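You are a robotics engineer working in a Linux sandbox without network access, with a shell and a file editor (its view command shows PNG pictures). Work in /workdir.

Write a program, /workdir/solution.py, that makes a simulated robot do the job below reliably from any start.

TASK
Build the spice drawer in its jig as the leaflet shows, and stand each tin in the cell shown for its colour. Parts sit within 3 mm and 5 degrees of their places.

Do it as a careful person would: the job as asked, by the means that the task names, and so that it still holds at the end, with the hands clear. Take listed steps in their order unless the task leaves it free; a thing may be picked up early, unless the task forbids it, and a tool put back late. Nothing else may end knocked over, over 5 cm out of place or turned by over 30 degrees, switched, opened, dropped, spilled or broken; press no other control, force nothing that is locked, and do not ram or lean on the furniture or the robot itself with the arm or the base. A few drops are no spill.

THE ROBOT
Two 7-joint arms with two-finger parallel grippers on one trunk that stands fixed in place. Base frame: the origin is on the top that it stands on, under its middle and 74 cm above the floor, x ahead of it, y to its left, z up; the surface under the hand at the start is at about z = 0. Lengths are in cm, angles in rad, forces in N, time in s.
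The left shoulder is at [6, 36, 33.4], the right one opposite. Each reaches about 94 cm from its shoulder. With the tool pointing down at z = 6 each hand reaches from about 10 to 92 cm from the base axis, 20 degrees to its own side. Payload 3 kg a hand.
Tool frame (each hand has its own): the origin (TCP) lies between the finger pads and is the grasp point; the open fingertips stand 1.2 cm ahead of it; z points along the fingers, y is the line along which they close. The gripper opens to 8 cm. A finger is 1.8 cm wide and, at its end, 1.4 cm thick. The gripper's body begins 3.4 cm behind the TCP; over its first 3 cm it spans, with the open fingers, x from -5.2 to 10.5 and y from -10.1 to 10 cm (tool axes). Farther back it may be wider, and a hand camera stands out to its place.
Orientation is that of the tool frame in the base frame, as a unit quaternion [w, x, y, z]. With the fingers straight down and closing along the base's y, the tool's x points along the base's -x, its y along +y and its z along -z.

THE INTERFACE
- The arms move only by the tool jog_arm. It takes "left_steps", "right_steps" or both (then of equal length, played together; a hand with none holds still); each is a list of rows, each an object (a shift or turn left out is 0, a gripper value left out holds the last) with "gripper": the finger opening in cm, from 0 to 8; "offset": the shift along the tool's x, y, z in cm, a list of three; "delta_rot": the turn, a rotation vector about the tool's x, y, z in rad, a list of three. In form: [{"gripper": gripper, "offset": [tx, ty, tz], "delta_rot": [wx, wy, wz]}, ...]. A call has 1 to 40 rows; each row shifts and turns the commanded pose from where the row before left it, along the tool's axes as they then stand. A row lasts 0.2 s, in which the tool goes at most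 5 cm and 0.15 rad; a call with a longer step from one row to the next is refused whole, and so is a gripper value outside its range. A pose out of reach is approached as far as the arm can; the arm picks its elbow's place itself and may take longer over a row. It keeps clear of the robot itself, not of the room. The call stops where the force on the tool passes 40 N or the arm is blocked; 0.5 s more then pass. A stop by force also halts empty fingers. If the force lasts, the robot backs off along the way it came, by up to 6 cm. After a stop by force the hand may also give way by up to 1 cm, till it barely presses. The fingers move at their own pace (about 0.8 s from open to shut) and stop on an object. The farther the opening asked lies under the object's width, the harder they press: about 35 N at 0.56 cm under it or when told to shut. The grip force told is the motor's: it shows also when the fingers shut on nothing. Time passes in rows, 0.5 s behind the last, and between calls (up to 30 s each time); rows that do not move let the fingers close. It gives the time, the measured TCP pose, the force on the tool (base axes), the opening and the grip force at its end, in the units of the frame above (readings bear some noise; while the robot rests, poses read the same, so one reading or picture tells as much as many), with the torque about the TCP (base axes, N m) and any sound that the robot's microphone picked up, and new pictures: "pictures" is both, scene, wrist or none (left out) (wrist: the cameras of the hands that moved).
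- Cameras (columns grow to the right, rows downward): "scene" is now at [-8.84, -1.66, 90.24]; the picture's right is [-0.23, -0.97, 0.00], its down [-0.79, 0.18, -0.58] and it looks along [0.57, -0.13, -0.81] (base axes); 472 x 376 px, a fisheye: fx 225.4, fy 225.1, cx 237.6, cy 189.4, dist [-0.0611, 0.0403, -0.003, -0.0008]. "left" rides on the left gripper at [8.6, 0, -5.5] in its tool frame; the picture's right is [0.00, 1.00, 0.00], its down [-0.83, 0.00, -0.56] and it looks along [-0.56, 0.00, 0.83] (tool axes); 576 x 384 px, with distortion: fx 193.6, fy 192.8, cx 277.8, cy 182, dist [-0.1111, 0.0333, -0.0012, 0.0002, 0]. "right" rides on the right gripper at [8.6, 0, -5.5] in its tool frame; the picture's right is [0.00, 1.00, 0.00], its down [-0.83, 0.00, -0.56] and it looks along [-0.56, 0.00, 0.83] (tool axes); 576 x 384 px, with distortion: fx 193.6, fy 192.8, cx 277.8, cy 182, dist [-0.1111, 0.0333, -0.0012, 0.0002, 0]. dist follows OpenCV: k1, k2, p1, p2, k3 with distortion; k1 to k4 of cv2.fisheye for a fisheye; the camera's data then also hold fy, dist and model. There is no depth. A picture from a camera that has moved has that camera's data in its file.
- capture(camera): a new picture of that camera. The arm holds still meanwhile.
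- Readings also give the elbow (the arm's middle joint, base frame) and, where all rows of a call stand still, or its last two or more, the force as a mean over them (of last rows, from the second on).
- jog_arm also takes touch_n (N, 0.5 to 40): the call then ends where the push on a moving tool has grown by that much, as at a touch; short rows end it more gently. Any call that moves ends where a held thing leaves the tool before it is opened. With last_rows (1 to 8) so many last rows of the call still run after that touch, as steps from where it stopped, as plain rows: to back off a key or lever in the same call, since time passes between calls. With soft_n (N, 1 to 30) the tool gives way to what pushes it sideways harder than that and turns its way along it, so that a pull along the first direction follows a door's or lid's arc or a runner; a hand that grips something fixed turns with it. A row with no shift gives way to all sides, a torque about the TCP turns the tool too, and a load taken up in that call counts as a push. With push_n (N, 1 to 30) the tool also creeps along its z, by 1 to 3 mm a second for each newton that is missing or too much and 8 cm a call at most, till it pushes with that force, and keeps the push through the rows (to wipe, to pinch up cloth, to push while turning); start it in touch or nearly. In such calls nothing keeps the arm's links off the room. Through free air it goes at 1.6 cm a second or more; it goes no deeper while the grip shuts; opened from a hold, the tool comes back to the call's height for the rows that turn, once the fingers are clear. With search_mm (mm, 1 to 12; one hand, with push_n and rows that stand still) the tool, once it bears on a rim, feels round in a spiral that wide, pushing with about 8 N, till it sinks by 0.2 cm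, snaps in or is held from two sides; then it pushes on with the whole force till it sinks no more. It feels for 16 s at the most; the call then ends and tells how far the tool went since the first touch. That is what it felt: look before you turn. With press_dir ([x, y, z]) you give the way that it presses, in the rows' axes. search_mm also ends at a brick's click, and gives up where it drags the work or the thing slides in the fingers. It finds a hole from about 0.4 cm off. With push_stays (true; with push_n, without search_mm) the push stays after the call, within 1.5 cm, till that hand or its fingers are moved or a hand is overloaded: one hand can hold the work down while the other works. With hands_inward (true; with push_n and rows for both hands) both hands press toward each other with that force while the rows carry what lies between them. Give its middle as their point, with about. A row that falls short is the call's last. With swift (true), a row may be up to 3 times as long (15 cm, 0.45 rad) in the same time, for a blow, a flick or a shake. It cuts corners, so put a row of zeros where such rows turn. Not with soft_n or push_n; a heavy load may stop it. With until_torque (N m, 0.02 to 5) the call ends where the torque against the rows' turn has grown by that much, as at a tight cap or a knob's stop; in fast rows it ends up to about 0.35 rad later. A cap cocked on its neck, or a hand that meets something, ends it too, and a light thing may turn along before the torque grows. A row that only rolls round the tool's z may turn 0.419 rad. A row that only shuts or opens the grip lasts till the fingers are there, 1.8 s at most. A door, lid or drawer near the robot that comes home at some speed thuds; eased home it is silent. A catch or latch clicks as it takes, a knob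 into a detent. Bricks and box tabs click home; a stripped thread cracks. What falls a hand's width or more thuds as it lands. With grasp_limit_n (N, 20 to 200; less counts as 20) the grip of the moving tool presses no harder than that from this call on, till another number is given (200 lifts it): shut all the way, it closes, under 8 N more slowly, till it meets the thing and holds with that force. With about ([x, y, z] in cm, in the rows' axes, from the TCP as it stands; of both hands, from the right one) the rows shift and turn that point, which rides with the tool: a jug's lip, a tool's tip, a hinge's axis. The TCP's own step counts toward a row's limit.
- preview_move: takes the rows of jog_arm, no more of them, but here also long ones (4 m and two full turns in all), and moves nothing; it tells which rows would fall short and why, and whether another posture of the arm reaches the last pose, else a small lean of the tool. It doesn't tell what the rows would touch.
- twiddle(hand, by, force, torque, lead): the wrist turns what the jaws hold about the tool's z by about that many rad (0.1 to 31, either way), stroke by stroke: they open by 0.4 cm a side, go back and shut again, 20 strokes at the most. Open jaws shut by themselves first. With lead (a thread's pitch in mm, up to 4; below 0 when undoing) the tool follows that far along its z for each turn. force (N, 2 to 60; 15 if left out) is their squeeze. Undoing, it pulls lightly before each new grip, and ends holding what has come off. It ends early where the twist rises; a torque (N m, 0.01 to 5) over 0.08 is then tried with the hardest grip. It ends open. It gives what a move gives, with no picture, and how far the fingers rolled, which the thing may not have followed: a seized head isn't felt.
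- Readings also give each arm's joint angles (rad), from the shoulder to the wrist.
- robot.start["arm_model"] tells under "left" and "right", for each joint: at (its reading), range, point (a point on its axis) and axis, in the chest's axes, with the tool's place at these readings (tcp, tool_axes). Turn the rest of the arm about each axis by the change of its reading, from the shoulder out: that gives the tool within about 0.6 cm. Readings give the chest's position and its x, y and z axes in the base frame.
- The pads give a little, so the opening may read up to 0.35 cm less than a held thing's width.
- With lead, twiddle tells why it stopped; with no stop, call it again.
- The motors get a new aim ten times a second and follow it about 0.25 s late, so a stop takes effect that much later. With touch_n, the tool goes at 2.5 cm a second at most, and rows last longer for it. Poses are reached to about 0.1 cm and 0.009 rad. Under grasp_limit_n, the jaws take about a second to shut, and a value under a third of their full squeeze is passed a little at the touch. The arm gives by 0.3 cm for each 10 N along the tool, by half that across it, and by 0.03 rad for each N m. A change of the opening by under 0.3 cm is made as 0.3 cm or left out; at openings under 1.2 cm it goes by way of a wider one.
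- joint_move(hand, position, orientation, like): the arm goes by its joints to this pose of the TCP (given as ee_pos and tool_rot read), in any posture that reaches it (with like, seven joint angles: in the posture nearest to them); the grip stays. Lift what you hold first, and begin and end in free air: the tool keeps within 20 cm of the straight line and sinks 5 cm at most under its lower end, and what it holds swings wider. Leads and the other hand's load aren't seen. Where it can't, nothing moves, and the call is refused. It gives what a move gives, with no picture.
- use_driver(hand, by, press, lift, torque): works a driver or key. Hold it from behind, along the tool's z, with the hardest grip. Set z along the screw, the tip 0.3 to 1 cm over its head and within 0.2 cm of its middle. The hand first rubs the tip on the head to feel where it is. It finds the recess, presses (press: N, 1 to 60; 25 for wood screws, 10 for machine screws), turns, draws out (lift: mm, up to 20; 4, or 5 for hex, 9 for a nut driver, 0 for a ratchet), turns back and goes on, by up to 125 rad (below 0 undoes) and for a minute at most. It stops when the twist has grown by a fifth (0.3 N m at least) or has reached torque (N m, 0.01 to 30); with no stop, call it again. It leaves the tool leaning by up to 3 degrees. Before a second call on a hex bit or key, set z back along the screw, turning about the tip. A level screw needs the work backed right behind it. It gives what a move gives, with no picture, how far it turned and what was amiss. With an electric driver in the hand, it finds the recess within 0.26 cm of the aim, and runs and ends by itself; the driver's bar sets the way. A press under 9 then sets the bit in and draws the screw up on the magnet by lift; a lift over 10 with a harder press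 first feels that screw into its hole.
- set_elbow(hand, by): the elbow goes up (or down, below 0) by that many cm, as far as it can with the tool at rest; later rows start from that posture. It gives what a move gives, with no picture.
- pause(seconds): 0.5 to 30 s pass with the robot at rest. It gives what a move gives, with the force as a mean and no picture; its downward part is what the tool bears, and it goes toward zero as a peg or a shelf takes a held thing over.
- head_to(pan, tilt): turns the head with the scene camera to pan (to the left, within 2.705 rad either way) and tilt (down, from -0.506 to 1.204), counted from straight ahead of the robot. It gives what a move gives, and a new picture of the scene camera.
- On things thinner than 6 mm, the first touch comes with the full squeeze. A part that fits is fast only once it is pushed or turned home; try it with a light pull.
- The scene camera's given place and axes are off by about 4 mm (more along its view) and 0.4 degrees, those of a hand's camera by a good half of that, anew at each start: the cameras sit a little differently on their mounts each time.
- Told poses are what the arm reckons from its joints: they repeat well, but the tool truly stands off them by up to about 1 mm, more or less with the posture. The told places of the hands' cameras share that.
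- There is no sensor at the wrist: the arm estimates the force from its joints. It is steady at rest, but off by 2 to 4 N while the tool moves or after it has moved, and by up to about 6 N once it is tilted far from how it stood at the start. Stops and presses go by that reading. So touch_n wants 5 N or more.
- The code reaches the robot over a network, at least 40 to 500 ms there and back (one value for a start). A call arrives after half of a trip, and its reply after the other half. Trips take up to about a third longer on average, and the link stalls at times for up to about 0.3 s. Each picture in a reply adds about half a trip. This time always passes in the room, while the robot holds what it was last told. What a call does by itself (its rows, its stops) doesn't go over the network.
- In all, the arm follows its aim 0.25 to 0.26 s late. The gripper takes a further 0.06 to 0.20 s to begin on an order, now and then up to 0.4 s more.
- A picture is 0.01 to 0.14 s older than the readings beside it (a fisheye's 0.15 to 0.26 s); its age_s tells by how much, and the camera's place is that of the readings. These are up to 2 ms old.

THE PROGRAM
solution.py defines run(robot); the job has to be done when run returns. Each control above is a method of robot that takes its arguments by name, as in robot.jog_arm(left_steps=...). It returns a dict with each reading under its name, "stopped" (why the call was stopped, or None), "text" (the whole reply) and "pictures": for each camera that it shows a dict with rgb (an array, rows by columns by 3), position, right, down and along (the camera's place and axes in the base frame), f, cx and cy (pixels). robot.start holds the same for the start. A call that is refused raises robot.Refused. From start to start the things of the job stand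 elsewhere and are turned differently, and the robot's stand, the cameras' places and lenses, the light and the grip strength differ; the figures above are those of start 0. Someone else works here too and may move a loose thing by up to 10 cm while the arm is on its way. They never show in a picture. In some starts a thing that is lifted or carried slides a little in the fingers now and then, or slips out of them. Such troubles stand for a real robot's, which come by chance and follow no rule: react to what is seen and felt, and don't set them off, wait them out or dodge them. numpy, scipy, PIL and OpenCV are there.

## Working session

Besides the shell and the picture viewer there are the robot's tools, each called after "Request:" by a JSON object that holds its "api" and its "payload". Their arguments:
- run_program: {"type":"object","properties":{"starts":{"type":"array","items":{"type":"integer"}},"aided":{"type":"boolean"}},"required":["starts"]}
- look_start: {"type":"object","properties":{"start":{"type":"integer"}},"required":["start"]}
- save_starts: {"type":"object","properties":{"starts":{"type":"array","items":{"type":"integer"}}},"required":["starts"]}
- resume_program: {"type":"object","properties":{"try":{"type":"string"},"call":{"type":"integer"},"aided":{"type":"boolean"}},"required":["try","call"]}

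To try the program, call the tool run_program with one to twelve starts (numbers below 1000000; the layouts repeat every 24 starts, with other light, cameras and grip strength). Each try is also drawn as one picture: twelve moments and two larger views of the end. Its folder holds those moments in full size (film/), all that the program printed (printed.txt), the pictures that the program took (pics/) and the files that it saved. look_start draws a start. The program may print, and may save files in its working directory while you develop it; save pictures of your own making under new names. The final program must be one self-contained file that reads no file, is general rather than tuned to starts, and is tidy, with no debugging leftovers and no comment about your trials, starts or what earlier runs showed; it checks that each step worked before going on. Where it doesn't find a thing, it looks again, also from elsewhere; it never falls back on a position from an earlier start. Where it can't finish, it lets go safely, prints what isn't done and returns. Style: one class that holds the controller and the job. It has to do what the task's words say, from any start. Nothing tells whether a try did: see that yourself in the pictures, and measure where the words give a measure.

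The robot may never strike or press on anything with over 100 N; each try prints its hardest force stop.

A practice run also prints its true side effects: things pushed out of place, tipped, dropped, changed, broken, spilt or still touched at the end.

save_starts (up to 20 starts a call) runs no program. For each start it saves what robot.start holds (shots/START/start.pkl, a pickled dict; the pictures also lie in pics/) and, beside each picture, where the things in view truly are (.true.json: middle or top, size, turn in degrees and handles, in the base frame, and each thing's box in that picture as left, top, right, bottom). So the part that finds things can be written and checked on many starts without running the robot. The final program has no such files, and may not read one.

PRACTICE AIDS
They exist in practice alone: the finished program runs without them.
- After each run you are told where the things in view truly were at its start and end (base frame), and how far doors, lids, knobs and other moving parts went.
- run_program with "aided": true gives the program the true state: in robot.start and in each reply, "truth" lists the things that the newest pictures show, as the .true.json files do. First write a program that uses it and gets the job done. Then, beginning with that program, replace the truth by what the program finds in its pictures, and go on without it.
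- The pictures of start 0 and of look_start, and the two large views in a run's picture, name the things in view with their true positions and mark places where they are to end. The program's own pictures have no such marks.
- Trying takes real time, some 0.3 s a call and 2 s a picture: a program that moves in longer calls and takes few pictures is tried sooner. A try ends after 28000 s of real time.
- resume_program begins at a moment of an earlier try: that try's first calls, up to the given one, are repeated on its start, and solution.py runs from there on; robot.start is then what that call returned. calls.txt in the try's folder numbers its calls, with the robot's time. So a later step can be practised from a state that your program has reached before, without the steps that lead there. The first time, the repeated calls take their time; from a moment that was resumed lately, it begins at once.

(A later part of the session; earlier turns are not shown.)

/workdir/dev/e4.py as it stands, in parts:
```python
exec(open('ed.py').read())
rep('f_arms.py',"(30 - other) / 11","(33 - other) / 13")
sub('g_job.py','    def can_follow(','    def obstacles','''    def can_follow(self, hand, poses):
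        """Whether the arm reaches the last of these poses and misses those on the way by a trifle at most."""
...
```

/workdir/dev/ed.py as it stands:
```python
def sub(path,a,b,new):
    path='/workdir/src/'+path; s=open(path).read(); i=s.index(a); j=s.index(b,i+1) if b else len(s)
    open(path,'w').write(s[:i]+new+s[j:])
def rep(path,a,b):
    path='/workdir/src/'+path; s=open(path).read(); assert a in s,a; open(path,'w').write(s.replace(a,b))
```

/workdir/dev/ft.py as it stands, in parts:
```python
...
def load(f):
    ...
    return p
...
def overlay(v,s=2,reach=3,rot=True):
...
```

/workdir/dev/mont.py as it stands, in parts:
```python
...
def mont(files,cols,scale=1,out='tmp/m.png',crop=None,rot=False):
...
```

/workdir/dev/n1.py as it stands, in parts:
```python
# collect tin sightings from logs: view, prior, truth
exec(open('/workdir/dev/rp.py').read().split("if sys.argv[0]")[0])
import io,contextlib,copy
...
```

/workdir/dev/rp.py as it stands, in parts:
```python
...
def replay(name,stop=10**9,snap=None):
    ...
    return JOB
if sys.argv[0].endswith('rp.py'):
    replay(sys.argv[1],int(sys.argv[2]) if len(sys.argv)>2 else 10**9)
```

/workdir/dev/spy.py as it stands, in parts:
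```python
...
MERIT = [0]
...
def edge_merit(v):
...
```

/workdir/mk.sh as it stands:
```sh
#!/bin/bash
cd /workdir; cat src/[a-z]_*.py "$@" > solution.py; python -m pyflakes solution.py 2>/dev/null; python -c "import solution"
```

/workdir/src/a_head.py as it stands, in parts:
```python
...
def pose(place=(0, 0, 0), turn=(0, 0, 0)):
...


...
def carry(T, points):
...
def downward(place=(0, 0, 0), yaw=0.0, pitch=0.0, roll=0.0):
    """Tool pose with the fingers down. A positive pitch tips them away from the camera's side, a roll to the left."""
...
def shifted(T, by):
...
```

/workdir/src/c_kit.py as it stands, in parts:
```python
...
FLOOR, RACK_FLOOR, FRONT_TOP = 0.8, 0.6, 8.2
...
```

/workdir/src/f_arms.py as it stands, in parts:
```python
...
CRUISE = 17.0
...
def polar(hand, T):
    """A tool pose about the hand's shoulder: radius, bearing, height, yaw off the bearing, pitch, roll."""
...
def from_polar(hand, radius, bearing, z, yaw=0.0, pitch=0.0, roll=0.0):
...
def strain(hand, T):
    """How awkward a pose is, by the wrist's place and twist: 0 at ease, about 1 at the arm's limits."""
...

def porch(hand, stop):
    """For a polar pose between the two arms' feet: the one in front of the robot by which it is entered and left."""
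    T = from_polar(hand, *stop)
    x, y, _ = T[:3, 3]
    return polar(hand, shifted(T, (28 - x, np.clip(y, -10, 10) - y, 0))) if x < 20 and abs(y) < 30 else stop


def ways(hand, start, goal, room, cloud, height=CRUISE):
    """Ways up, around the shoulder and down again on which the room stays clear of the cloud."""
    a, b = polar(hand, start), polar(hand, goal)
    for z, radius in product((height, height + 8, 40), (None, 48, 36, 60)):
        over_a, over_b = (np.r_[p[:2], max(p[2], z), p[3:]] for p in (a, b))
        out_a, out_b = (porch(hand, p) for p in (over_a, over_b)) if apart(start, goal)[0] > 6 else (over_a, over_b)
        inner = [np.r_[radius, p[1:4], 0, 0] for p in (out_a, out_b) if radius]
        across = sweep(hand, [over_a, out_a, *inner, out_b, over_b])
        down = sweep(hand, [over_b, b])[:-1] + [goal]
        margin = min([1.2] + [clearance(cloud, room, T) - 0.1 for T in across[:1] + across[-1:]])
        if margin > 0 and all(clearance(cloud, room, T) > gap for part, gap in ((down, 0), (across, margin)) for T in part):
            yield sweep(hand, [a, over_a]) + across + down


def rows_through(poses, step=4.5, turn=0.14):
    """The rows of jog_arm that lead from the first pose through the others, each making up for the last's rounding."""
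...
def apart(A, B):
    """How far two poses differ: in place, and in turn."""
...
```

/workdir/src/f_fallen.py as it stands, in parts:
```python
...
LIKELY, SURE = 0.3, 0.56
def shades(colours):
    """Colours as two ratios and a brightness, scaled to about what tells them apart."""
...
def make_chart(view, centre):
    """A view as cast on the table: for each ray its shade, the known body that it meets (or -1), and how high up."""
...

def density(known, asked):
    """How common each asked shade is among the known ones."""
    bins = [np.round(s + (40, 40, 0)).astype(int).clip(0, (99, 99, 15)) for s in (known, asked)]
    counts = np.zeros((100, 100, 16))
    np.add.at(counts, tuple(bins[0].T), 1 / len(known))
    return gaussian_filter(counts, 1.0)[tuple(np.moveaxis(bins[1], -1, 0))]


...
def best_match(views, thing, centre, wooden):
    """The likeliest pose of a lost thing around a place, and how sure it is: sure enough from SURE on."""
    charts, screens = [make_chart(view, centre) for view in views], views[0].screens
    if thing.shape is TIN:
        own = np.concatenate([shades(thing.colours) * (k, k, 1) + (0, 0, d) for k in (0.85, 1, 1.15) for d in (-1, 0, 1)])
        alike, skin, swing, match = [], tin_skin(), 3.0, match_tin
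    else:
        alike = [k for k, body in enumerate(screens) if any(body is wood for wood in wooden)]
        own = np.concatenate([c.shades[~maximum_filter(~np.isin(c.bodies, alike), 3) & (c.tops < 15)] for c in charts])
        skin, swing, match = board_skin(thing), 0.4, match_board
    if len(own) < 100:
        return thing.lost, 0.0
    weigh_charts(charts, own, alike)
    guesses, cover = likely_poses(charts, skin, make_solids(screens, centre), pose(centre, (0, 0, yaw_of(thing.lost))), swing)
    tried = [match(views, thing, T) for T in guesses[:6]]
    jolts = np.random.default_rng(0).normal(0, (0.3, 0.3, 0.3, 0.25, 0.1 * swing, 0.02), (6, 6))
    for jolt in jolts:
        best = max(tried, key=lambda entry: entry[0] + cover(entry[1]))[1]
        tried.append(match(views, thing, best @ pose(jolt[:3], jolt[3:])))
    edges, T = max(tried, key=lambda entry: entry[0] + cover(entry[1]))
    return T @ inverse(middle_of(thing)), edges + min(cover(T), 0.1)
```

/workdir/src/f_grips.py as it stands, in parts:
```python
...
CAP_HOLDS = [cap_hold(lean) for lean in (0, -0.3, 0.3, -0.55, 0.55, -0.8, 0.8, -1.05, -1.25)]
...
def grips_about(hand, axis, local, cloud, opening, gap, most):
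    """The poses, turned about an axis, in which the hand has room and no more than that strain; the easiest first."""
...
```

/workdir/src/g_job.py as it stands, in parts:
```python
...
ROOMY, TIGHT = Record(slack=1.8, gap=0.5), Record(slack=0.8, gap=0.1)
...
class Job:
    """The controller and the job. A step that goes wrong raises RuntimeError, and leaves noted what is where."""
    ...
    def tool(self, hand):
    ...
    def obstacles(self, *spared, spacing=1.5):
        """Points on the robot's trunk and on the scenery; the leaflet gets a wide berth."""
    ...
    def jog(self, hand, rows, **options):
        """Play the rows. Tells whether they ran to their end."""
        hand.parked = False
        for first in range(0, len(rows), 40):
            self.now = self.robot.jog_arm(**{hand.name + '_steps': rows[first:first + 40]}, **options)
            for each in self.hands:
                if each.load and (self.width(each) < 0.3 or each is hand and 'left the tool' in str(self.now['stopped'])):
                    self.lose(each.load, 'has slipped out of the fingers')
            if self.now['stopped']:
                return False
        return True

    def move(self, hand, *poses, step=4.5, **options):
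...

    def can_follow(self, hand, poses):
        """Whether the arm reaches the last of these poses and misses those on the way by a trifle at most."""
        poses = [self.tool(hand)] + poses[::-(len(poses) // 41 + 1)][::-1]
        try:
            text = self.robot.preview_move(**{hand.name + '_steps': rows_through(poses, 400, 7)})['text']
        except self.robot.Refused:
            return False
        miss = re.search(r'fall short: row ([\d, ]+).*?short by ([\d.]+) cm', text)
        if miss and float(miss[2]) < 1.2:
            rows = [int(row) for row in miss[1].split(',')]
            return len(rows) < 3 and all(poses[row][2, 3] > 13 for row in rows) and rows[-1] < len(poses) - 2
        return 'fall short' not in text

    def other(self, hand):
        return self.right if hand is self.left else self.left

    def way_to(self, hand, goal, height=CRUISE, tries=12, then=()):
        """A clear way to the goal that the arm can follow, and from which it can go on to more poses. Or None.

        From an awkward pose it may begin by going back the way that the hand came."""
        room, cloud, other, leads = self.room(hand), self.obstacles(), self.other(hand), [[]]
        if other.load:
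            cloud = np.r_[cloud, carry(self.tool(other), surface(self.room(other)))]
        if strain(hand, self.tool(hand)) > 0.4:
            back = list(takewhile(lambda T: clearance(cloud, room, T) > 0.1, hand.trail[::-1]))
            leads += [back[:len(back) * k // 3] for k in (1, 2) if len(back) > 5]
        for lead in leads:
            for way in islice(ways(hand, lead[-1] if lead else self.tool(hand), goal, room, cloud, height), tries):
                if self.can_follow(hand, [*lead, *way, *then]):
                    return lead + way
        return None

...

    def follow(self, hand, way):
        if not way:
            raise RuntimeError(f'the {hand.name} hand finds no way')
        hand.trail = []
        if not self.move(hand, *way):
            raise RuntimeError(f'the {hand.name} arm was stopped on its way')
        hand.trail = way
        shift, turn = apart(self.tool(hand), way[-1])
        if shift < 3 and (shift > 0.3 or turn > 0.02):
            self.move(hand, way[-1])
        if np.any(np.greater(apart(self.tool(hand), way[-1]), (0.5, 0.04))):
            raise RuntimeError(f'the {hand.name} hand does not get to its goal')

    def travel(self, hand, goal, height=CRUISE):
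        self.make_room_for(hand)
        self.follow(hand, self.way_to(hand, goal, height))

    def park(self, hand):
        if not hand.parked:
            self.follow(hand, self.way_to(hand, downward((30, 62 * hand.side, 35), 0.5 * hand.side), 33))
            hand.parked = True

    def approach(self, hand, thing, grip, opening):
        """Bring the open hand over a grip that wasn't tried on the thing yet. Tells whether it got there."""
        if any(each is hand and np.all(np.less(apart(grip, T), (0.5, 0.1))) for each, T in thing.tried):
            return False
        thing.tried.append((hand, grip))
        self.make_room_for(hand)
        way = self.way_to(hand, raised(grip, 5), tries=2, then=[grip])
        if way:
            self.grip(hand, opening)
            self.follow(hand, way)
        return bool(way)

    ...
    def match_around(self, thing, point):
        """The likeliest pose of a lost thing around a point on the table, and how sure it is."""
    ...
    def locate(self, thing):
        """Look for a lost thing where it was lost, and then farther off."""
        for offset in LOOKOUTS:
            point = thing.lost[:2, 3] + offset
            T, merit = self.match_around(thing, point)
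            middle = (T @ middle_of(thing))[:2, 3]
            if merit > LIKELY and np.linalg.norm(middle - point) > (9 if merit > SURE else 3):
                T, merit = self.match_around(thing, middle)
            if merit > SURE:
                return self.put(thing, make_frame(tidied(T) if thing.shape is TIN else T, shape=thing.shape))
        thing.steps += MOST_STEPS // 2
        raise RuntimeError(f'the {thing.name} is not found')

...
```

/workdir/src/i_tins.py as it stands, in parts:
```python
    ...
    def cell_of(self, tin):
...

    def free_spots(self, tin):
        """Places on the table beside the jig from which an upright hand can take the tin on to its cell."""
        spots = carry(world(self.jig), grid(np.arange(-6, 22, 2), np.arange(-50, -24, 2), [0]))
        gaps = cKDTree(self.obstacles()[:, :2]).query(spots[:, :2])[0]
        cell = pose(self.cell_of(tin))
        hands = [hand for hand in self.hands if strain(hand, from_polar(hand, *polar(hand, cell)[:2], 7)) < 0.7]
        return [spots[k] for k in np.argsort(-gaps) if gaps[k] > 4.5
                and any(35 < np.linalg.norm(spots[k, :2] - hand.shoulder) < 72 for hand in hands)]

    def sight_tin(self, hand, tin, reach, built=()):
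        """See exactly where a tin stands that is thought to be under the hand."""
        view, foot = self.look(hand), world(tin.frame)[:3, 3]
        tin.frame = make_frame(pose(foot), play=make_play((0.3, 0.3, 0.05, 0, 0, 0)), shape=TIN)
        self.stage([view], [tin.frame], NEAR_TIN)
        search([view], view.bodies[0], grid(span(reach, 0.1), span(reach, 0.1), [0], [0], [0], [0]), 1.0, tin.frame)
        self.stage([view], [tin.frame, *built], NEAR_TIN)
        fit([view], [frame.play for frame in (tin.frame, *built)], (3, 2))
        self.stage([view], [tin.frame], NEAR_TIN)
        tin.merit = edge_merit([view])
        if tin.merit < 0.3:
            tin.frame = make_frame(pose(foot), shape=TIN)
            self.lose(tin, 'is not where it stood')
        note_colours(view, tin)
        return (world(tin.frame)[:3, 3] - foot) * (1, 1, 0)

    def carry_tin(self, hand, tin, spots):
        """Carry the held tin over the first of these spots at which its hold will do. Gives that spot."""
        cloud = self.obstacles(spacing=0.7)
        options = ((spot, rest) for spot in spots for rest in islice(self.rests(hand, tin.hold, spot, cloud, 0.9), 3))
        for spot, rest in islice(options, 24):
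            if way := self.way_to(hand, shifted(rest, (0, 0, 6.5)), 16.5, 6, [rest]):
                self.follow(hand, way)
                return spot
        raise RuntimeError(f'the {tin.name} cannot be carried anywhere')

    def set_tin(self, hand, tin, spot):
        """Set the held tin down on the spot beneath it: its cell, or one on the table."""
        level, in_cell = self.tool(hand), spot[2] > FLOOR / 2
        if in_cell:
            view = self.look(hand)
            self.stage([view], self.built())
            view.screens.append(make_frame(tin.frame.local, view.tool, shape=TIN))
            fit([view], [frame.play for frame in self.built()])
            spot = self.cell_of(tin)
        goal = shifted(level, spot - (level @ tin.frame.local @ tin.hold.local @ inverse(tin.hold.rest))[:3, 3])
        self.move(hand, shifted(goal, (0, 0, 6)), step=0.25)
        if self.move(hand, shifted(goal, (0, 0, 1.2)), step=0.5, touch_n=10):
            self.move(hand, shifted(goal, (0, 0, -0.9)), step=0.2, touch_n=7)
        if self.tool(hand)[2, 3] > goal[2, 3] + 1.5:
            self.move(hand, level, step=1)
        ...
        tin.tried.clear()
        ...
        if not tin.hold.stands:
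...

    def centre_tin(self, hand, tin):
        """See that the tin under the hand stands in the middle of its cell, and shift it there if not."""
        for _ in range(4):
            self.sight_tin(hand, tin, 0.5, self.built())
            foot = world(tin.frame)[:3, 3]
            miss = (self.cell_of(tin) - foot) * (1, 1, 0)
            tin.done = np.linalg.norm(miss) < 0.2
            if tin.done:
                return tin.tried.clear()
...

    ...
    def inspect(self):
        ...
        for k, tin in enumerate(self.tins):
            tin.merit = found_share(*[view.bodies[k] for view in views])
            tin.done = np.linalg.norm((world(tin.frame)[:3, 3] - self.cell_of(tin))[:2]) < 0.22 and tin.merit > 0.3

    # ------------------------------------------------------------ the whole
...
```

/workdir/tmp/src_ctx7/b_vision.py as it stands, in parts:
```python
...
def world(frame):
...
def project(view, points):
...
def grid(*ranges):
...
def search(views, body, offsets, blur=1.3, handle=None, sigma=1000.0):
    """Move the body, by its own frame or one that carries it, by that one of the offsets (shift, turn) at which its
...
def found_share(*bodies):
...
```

View /workdir/tmp/m.png

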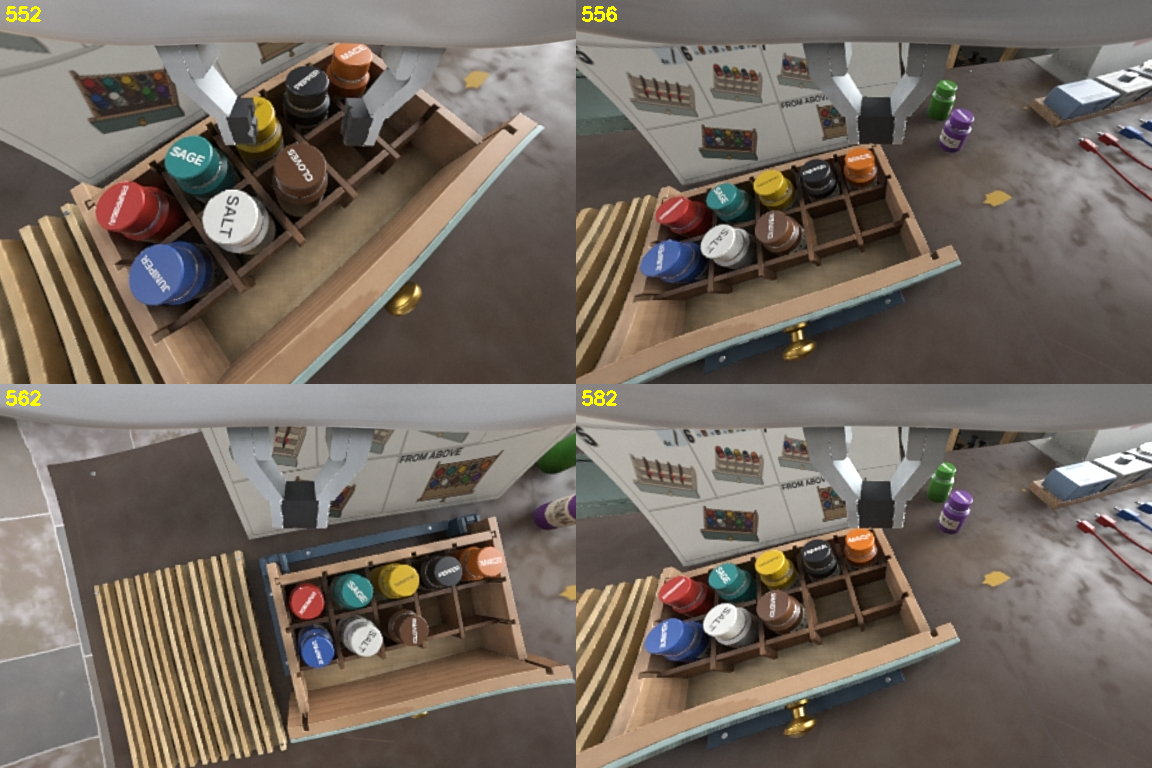

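```bash
cd /workdir && cat dev/ft.py; cat dev/viz.py | head -40; cat dev/mont.py
```

```text
import sys,glob,json,os,pickle,time; sys.path.insert(0,'/workdir/dev')
exec(compile(''.join(open(_f).read() for _f in sorted(glob.glob('/workdir/src/[a-z]_*.py'))),'/workdir/solution.py','exec'))
from mont import mont
np.set_printoptions(precision=3,suppress=True,linewidth=170)
def load(f):
    f=f.replace('.png','').replace('.json','')
    p=json.load(open(f+'.json')); p['rgb']=cv2.imread(f+'.png')[...,::-1].copy()
    return p
def start(i): return pickle.load(open(f'/workdir/shots/{i}/start.pkl','rb'))
def told_mount(d,h):
    T=pose(d[h+'_ee_pos']); T[:3,:3]=Rotation.from_matrix(np.array(d['arm_model'][h]['tool_axes']).T).as_matrix()
    return inverse(T)@told_pose(d['pictures'][h])
def handview(f,M,mp,w,sig=(.05,.05,.05,.0015,.0015,.0015)):
    p=load(f); tool=make_frame(told_pose(p)@inverse(M),play=make_play(sig),shape=gripper_shape(w))
    v=make_view(p,make_frame(M,tool,mp),tool); v.name=f
    return v
def sceneview(f):
    p=load(f) if isinstance(f,str) else f
    return make_view(p,make_frame(told_pose(p),play=make_play((.4,.4,.5,.005,.005,.005))))
def overlay(v,s=2,reach=3,rot=True):
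    im=cv2.resize(np.clip(v.rgb,0,255).astype(np.uint8)[...,::-1],None,fx=s,fy=s,interpolation=cv2.INTER_CUBIC)
    for b,(P,A,L) in zip(v.bodies,visible_edges(v) if v.bodies else []):
        if not len(P): continue
        T=world(b); px,n=edge_normals(v,carry(T,P),A@T[:3,:3].T); o,t=snap(v,px,n,reach)
        for a,nn,oo,tt in zip(px,n,o,t):
            c=(0,255,0) if abs(oo)<1.2 and tt>.15 else (0,0,255) if tt>.15 else (255,0,0)
            f=lambda q:tuple(int(round(x*16)) for x in (q+.5)*s-.5)
            cv2.circle(im,f(a),18,c,-1,cv2.LINE_AA,4)
            if tt>.15: cv2.line(im,f(a),f(a+nn*oo),(0,255,255),1,cv2.LINE_AA,4)
    return im[::-1,::-1].copy() if rot and not v.fisheye else im
def edge_table(views,shape,reach=4,minn=8):
    D={}
    for v in views:
        for b,(P,A,L) in zip(v.bodies,visible_edges(v)):
            if b.shape is not shape or not len(P): continue
            T=world(b); W=carry(T,P); px,n=edge_normals(v,W,A@T[:3,:3].T); o,t=snap(v,px,n,reach)
            rate=((project(v,W+0.001*np.eye(3)[:,None])-px)*n).sum(-1).T/0.001@T[:3,:3]
            for k in range(len(P)):
                if t[k]>.2: D.setdefault(L[k],[]).append(np.r_[rate[k],o[k],t[k]])
    for l,r in sorted(D.items()):
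        r=np.array(r)
        if len(r)<minn: continue
        x=np.zeros(3)
        for _ in range(8):
            w=r[:,4]/(1+((r[:,3]-r[:,:3]@x)/.7)**2); H=r[:,:3].T@(r[:,:3]*w[:,None])+np.eye(3)*60; x=np.linalg.solve(H,r[:,:3].T@(w*r[:,3]))
        P=shape.points[shape.lines==l]
        print('xyz'[shape.axes[shape.lines==l][0].argmax()],np.round(P.mean(0),2),len(r),'shift',np.round(x,2),'sd',np.round(np.sqrt(np.diag(np.linalg.inv(H))),2),'mad %.2f'%np.median(np.abs(r[:,3]-r[:,:3]@x)))
JY={6:-3,13:-3,14:-3,15:-3,16:-3,17:-3,19:-3,5:2,9:2,0:17,3:17,11:17,7:27}
def JJ(i):
    i%=24
    return (25. if i in (8,17) else 30.),float(JY.get(i,7))
RECS={int(f.split('start')[1].split('/')[0]):f for f in sorted(glob.glob('/workdir/runs/01[12]_start*/rec.pkl'))}
def rec(i):
    r=pickle.load(open(RECS[i],'rb')); mp={h:make_play((.17,.17,.17,.003,.003,.003)) for h in ('left','right')}; V=[]
    for tag,h,p,w,ql,qr in r['pics']:
        if h=='scene': v=sceneview(p)
        else:
            M=told_mount(r['start'],h); tool=make_frame(told_pose(p)@inverse(M),play=make_play((.05,.05,.05,.0015,.0015,.0015)),shape=gripper_shape(max(w,.1)))
            v=make_view(p,make_frame(M,tool,mp[h]),tool)
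        v.tag=tag; v.hand=h; v.q={'left':ql,'right':qr}; V.append(v)
    return r,V,mp
def bgr(v): 
    im=v.rgb.astype(np.uint8)[...,::-1]
    return im if v.fisheye else im[::-1,::-1]
def calib(i):
    r,V,mp=rec(i); jig=make_frame(pose((*JJ(i),0)),play=make_play((1,1,0,0,0,.01)),shape=DRAWER); face=make_frame(np.eye(4),jig,shape=FACE); fx=make_frame(np.eye(4),jig,shape=FIXTURES)
    for v in V: v.bodies=[jig,face]; v.screens+=[fx]
    W=[v for v in V if not v.fisheye]
    fit(W,[jig.play,*mp.values()]+[v.tool.play for v in W],(6,4,3,2))
    fit(V[:1],[V[0].camera.play],(4,3,2))
    return r,V,mp,jig
def plane(v,o,u,w,nu,nv):
    g=np.asarray(o,float)+np.arange(nu)[None,:,None]*np.asarray(u,float)+np.arange(nv)[:,None,None]*np.asarray(w,float)
    return sample(v.rgb,project(v,g)).astype(np.uint8)[...,::-1].copy()
import sys; sys.path.insert(0,'/workdir/dev')
from lib import *
from mont import mont
def load(f):
    f=f.replace('.png','').replace('.json','')
    p=json.load(open(f+'.json')); p['rgb']=cv2.imread(f+'.png')[...,::-1].copy()
    return p
def top(c,z,x0,x1,y0,y1,ppc=60,grid=1.0,gain=1):
    nu=int((y1-y0)*ppc); nv=int((x1-x0)*ppc)
    im=c.ortho([x1,y1,z],[0,-1/ppc,0],[-1/ppc,0,0],nu,nv)[...,::-1].copy()
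    im=np.clip(im.astype(float)*gain,0,255).astype(np.uint8)
    for x in np.arange(np.ceil(x0/grid)*grid,x1,grid):
        v=int(round((x1-x)*ppc)); cv2.line(im,(0,v),(12,v),(0,0,255),1); cv2.putText(im,f'{x:g}',(14,v+4),0,0.4,(0,0,255),1)
        for y in np.arange(np.ceil(y0/grid)*grid,y1,grid): cv2.circle(im,(int(round((y1-y)*ppc)),v),1,(0,255,0),-1)
    for y in np.arange(np.ceil(y0/grid)*grid,y1,grid):
        u=int(round((y1-y)*ppc)); cv2.line(im,(u,0),(u,12),(0,0,255),1); cv2.putText(im,f'{y:g}',(u-8,24),0,0.4,(0,0,255),1)
    return im
def side(c,y,x0,x1,z0,z1,ppc=60,ax=0,gain=1):
    nu=int((x1-x0)*ppc); nv=int((z1-z0)*ppc)
    o=[x0,y,z1] if ax==0 else [y,x0,z1]; u=[1/ppc,0,0] if ax==0 else [0,1/ppc,0]
    im=c.ortho(o,u,[0,0,-1/ppc],nu,nv)[...,::-1].copy()
    im=np.clip(im.astype(float)*gain,0,255).astype(np.uint8)
    for z in np.arange(np.ceil(z0),z1):
        v=int(round((z1-z)*ppc)); cv2.putText(im,f'{z:g}',(4,v+4),0,0.4,(0,0,255),1)
        for x in np.arange(np.ceil(x0),x1): cv2.circle(im,(int(round((x-x0)*ppc)),v),1,(0,255,0),-1)
    for x in np.arange(np.ceil(x0),x1):
        cv2.putText(im,f'{x:g}',(int((x-x0)*ppc)-8,14),0,0.4,(0,0,255),1)
    return im
import sys,cv2,numpy as np
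def mont(files,cols,scale=1,out='tmp/m.png',crop=None,rot=False):
    ims=[]
    for f in files:
        im=cv2.imread(f) if isinstance(f,str) else f
        if crop: im=im[crop[1]:crop[3],crop[0]:crop[2]]
        if rot: im=im[::-1,::-1]
        im=cv2.resize(im,None,fx=scale,fy=scale,interpolation=cv2.INTER_CUBIC if scale>1 else cv2.INTER_AREA)
        ims.append(im)
    h=max(i.shape[0] for i in ims);w=max(i.shape[1] for i in ims)
    rows=(len(ims)+cols-1)//cols
    M=np.zeros((rows*h,cols*w,3),np.uint8)
    for k,i in enumerate(ims):
        M[(k//cols)*h:(k//cols)*h+i.shape[0],(k%cols)*w:(k%cols)*w+i.shape[1]]=i
    cv2.imwrite('/workdir/'+out,M)
```

```bash
cd /workdir && export OMP_NUM_THREADS=1 OPENBLAS_NUM_THREADS=1 && cat > dev/y1.py <<'E'
exec(open('/workdir/dev/rp.py').read().replace("if sys.argv[0].endswith('rp.py')","if False"))
import io,contextlib
SH=[]
_st=Job.sight_tin
def st(self,hand,tin,reach,built=()):
    look=self.look; V=[]
    self.look=lambda *a:(V.append(look(*a)),V[-1])[1]
    try: return _st(self,hand,tin,reach,built)
    finally:
        self.look=look
        v=V[0]; im=overlay(v,3,rot=False); c=(project(v,carry(world(v.bodies[0]),(0,0,5.5)))*3).astype(int)
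        crop=np.pad(im,((150,150),(150,150),(0,0)))[c[1]:c[1]+300,c[0]:c[0]+300][::-1,::-1].copy()
        cv2.putText(crop,'%d %.2f'%(SPY.n,MERIT[0]),(5,20),0,.6,(0,255,255),2); SH.append(crop)
Job.sight_tin=st
with contextlib.redirect_stdout(io.StringIO()): replay(sys.argv[1],int(sys.argv[2]))
mont(SH[-12:],4,1)
E
time python dev/y1.py 029_start55 603
```

```text
real	2m13.533s
user	2m3.615s
sys	0m10.653s
```

View /workdir/tmp/m.png

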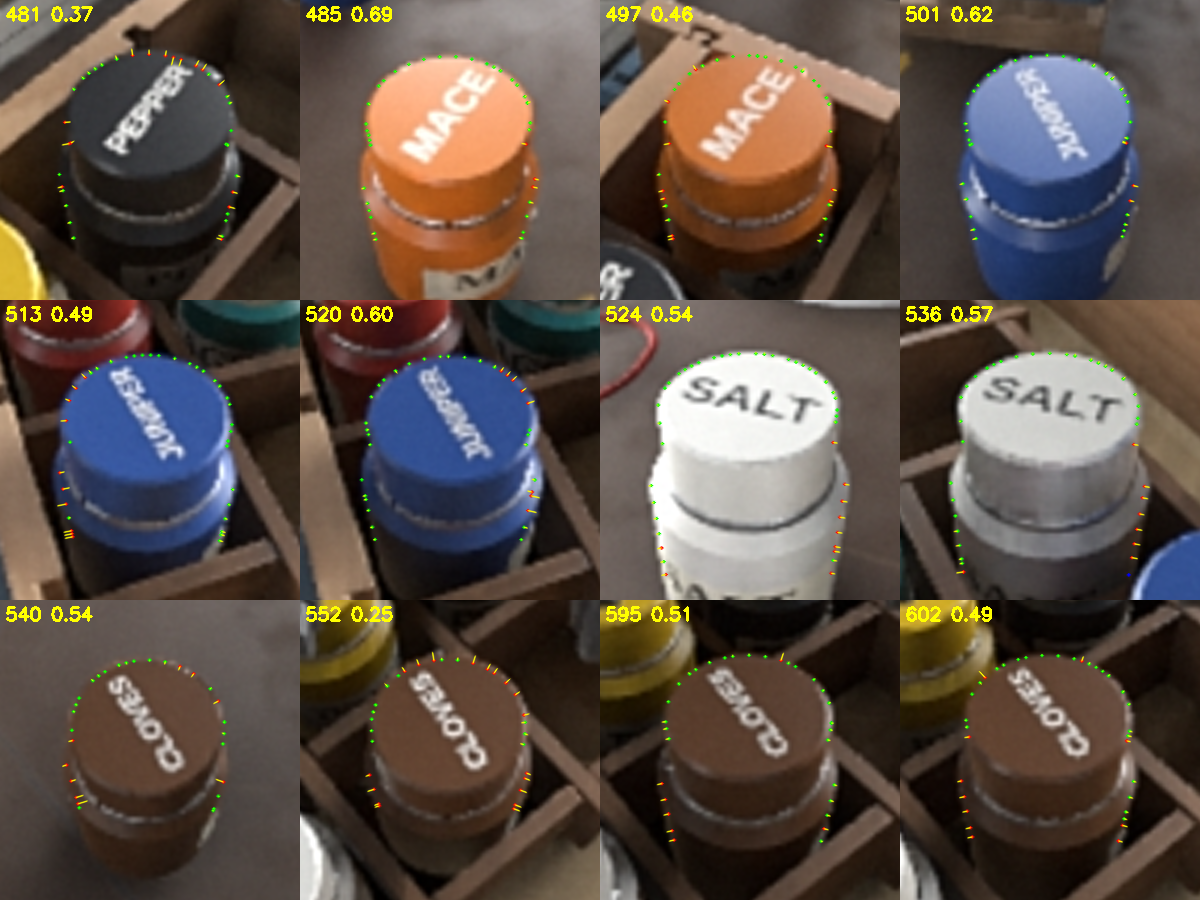

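```bash
cd /workdir && python - <<'E'
import pickle
for run,ks in (('028_start31',(647,648,649)),('029_start58',(573,574,680,684)),('029_start57',(444,446))):
    st,log=pickle.load(open(f'runs/{run}/log.pkl','rb'))
    for k in ks:
        n,kw,r=log[k-1]; print(run,k,n,r.get('stopped'),'|',[l[:330] for l in r['text'].split('\n') if ':' not in l[:22] or 'short' in l or 'note' in l])
E
```

```text
028_start31 647 preview_move None | ['every row is in reach']
028_start31 648 jog_arm None | ['right hand out of reach, approached as far as the arm can: row 6 (row 6: the arm would meet the other arm; short by 2.3 cm and 0.0 rad)', "right joints allow a turn about the tool's z of: [0.0, -1.222]"]
028_start31 649 jog_arm None | ["right joints allow a turn about the tool's z of: [3.491, -3.491]"]
029_start58 573 preview_move None | ['every row is in reach']
029_start58 574 jog_arm None | ['left hand out of reach, approached as far as the arm can: row 7 (row 7: the arm would meet the other arm; short by 2.4 cm and 0.0 rad)', "left joints allow a turn about the tool's z of: [5.411, 0.0]"]
029_start58 680 preview_move None | ['left hand would fall short: row 2, 3, 4, 5, 6, 7 (row 2: the arm would meet the other arm; short by 0.8 cm and 0.0 rad; another posture of the arm reaches the last pose)']
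029_start58 684 preview_move None | ['left hand would fall short: row 2, 3, 4, 5, 6, 7, 8, 9, 10 (row 2: the arm would meet the other arm; short by 4.8 cm and 0.0 rad; another posture of the arm reaches the last pose)']
029_start57 444 preview_move None | ['left hand would fall short: row 33 (row 33: the arm would meet the other arm; short by 0.4 cm and 0.0 rad; another posture of the arm reaches the last pose)']
029_start57 446 jog_arm None | ['left hand out of reach, approached as far as the arm can: row 33 (row 33: the arm would meet the other arm; short by 0.4 cm and 0.0 rad)', "left joints allow a turn about the tool's z of: [1.92, -0.349]"]
```

```bash
cd /workdir/dev && python - <<'E'
from ed import *
rep('g_job.py','''        """Play the rows. Tells whether they ran to their end."""''','''        """Play the rows as far as the arm reaches. Tells whether nothing stopped it."""''')
rep('g_job.py','''            if self.now['stopped']:
                return False
        return True
''','''            if self.now['stopped'] or 'out of reach' in self.now['text']:
                break
        return not self.now['stopped']
''')
sub('g_job.py','    def can_follow','    def other(','''    def can_follow(self, hand, poses, slack):
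        """Whether the arm reaches the last of these poses, and misses no more than a few high ones by that slack."""
        poses = [self.tool(hand)] + poses[::-(len(poses) // 41 + 1)][::-1]
        try:
            text = self.robot.preview_move(**{hand.name + '_steps': rows_through(poses, 400, 7)})['text']
        except self.robot.Refused:
            return False
        miss = re.search(r'fall short: row ([\\d, ]+).*?short by ([\\d.]+) cm', text)
        if miss and float(miss[2]) < slack:
            rows = [int(row) for row in miss[1].split(',')]
            return len(rows) < 2.5 * slack and all(poses[row][2, 3] > 13 for row in rows) and rows[-1] < len(poses) - 2
        return 'fall short' not in text

''')
rep('g_job.py','tries=12, then=()):','tries=12, then=(), slack=1.2):')
rep('g_job.py','[*lead, *way, *then]):','[*lead, *way, *then], slack):')
sub('g_job.py','    def follow','    def travel(','''    def follow(self, hand, way):
        """Follow a way. Where the arm falls short of a pose on it, go on with the next ones."""
        if not way:
            raise RuntimeError(f'the {hand.name} hand finds no way')
        hand.trail, rest = [], way
        while rest:
            if not self.move(hand, *rest):
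                raise RuntimeError(f'the {hand.name} arm was stopped on its way')
            misses = np.array([apart(self.tool(hand), T) for T in rest]) / (0.3, 0.02)
            arrived = misses[-1].max() < 1 or len(rest) == 1
            rest = [] if arrived else rest[misses.sum(1).argmin() + 2:] or rest[-1:]
        hand.trail = way
        if misses[-1].max() > 1.8:
            raise RuntimeError(f'the {hand.name} hand does not get to its goal')

''')
sub('g_job.py','    def park','    def approach(','''    def park(self, hand):
        if not hand.parked:
            goal, height = downward((30, 62 * hand.side, 35), 0.5 * hand.side), CRUISE if self.page else 33
            self.follow(hand, self.way_to(hand, goal, height) or self.way_to(hand, goal, height, slack=8))
            hand.parked = True

''')
sub('f_arms.py','def porch','def ways(','''def porch(hand, stop):
    """For a polar pose between the two arms' feet or near the other arm's: the one in front of the robot by which it
    is entered and left."""
    T = from_polar(hand, *stop)
    x, y, _ = T[:3, 3]
    if x < 20 and abs(y) < 30:
        return polar(hand, shifted(T, (28 - x, np.clip(y, -10, 10) - y, 0)))
    return polar(hand, shifted(T, (36 - x, 6 * hand.side, 0))) if x < 32 and y * hand.side < -16 else stop


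''')
rep('g_job.py','''                T, merit = self.match_around(thing, middle)
''','''                closer = self.match_around(thing, middle)
                T, merit = closer if closer[1] > min(SURE, merit - 0.1) else (T, merit)
''')
rep('f_fallen.py','''        own = np.concatenate([c.shades[~maximum_filter(~np.isin(c.bodies, alike), 3) & (c.tops < 15)] for c in charts])
''','''        own = shades_of(alike, charts)
        if len(own) < 3000:
            own = np.r_[own, shades_of(alike, [make_chart(view, world(wooden[0])[:3, 3]) for view in views])]
''')
rep('f_fallen.py','''def density(''','''def shades_of(bodies, charts):
    return np.concatenate([c.shades[~maximum_filter(~np.isin(c.bodies, bodies), 3) & (c.tops < 15)] for c in charts])


def density(''')
rep('i_tins.py','''        tin.merit = edge_merit([view])
        if tin.merit < 0.3:
''','''        if edge_merit([view]) < (0.15 if built else 0.3):
''')
rep('i_tins.py','''        for _ in range(4):
            self.sight_tin''','''        for limit in (0.14, 0.16, 0.19, 0.22, 0.25):
            self.sight_tin''')
rep('i_tins.py','np.linalg.norm(miss) < 0.2\n','np.linalg.norm(miss) < limit\n')
rep('i_tins.py','''            tin.merit = found_share(*[view.bodies[k] for view in views])
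            tin.done = np.linalg.norm((world(tin.frame)[:3, 3] - self.cell_of(tin))[:2]) < 0.22 and tin.merit > 0.3
''','''            miss = (world(tin.frame)[:3, 3] - self.cell_of(tin))[:2]
            tin.done = np.linalg.norm(miss) < 0.22 and found_share(*[view.bodies[k] for view in views]) > 0.3
''')
sub('i_tins.py','    def free_spots','    def sight_tin(','''    def free_spots(self, tin):
        """Places on the table beside the jig from which an upright hand can take the tin on to its cell with ease."""
        def effort(hand, spot):
            return strain(hand, from_polar(hand, *polar(hand, pose(spot))[:2], 7))

        spots = carry(world(self.jig), grid(np.arange(-6, 22, 2), np.arange(-50, -24, 2), [0]))
        gaps = cKDTree(self.obstacles(tin)[:, :2]).query(spots[:, :2])[0]
        hands = [hand for hand in self.hands if effort(hand, self.cell_of(tin)) < 0.7]
        efforts = np.array([min(effort(hand, spot) for hand in hands) for spot in spots])
        return [spots[k] for k in np.argsort(20 * efforts - gaps.clip(0, 12)) if gaps[k] > 4.5 and efforts[k] < 0.4]

    def lies_handy(self, T, cloud):
        """Whether a tin that lies as T can be taken by its cap with ease."""
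        return any(next(grips_about(hand, T, hold.local, cloud, hold.width + ROOMY.slack, 1, 0.35), None) is not None
                   for hand, hold in product(self.hands, CAP_HOLDS[-2:]))

''')
sub('i_tins.py','    def carry_tin','    def set_tin(','''    def carry_tin(self, hand, tin, spots):
        """Carry the held tin over the first of these spots at which its hold will do. Gives that spot."""
        def rests(spot, most):
            return islice((rest for rest in self.rests(hand, tin.hold, spot, cloud, 0.9 if spot[2] > FLOOR / 2 else most)
                           if tin.hold.stands or self.lies_handy(rest @ tin.frame.local, cloud)), 3)

        cloud = self.obstacles(spacing=0.7)
        for spot, rest in islice(((s, rest) for most in (0.4, 0.9) for s in spots for rest in rests(s, most)), 24):
            if way := self.way_to(hand, shifted(rest, (0, 0, 6.5)), 16.5, 6, [rest]):
                self.follow(hand, way)
                return spot
        raise RuntimeError(f'the {tin.name} cannot be carried anywhere')

''')
E
cd .. && ./mk.sh dev/spy.py
```

```text
(no output)
```

```bash
cd /workdir/dev && python - <<'E'
from ed import *
rep('i_tins.py','cKDTree(self.obstacles(tin)[:, :2])','cKDTree(self.obstacles()[:, :2])')
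rep('i_tins.py','min(effort(hand, spot) for hand in hands) for spot','min([1] + [effort(hand, spot) for hand in hands]) for spot')
E
cd .. && ./mk.sh dev/spy.py
```

```text
(no output)
```

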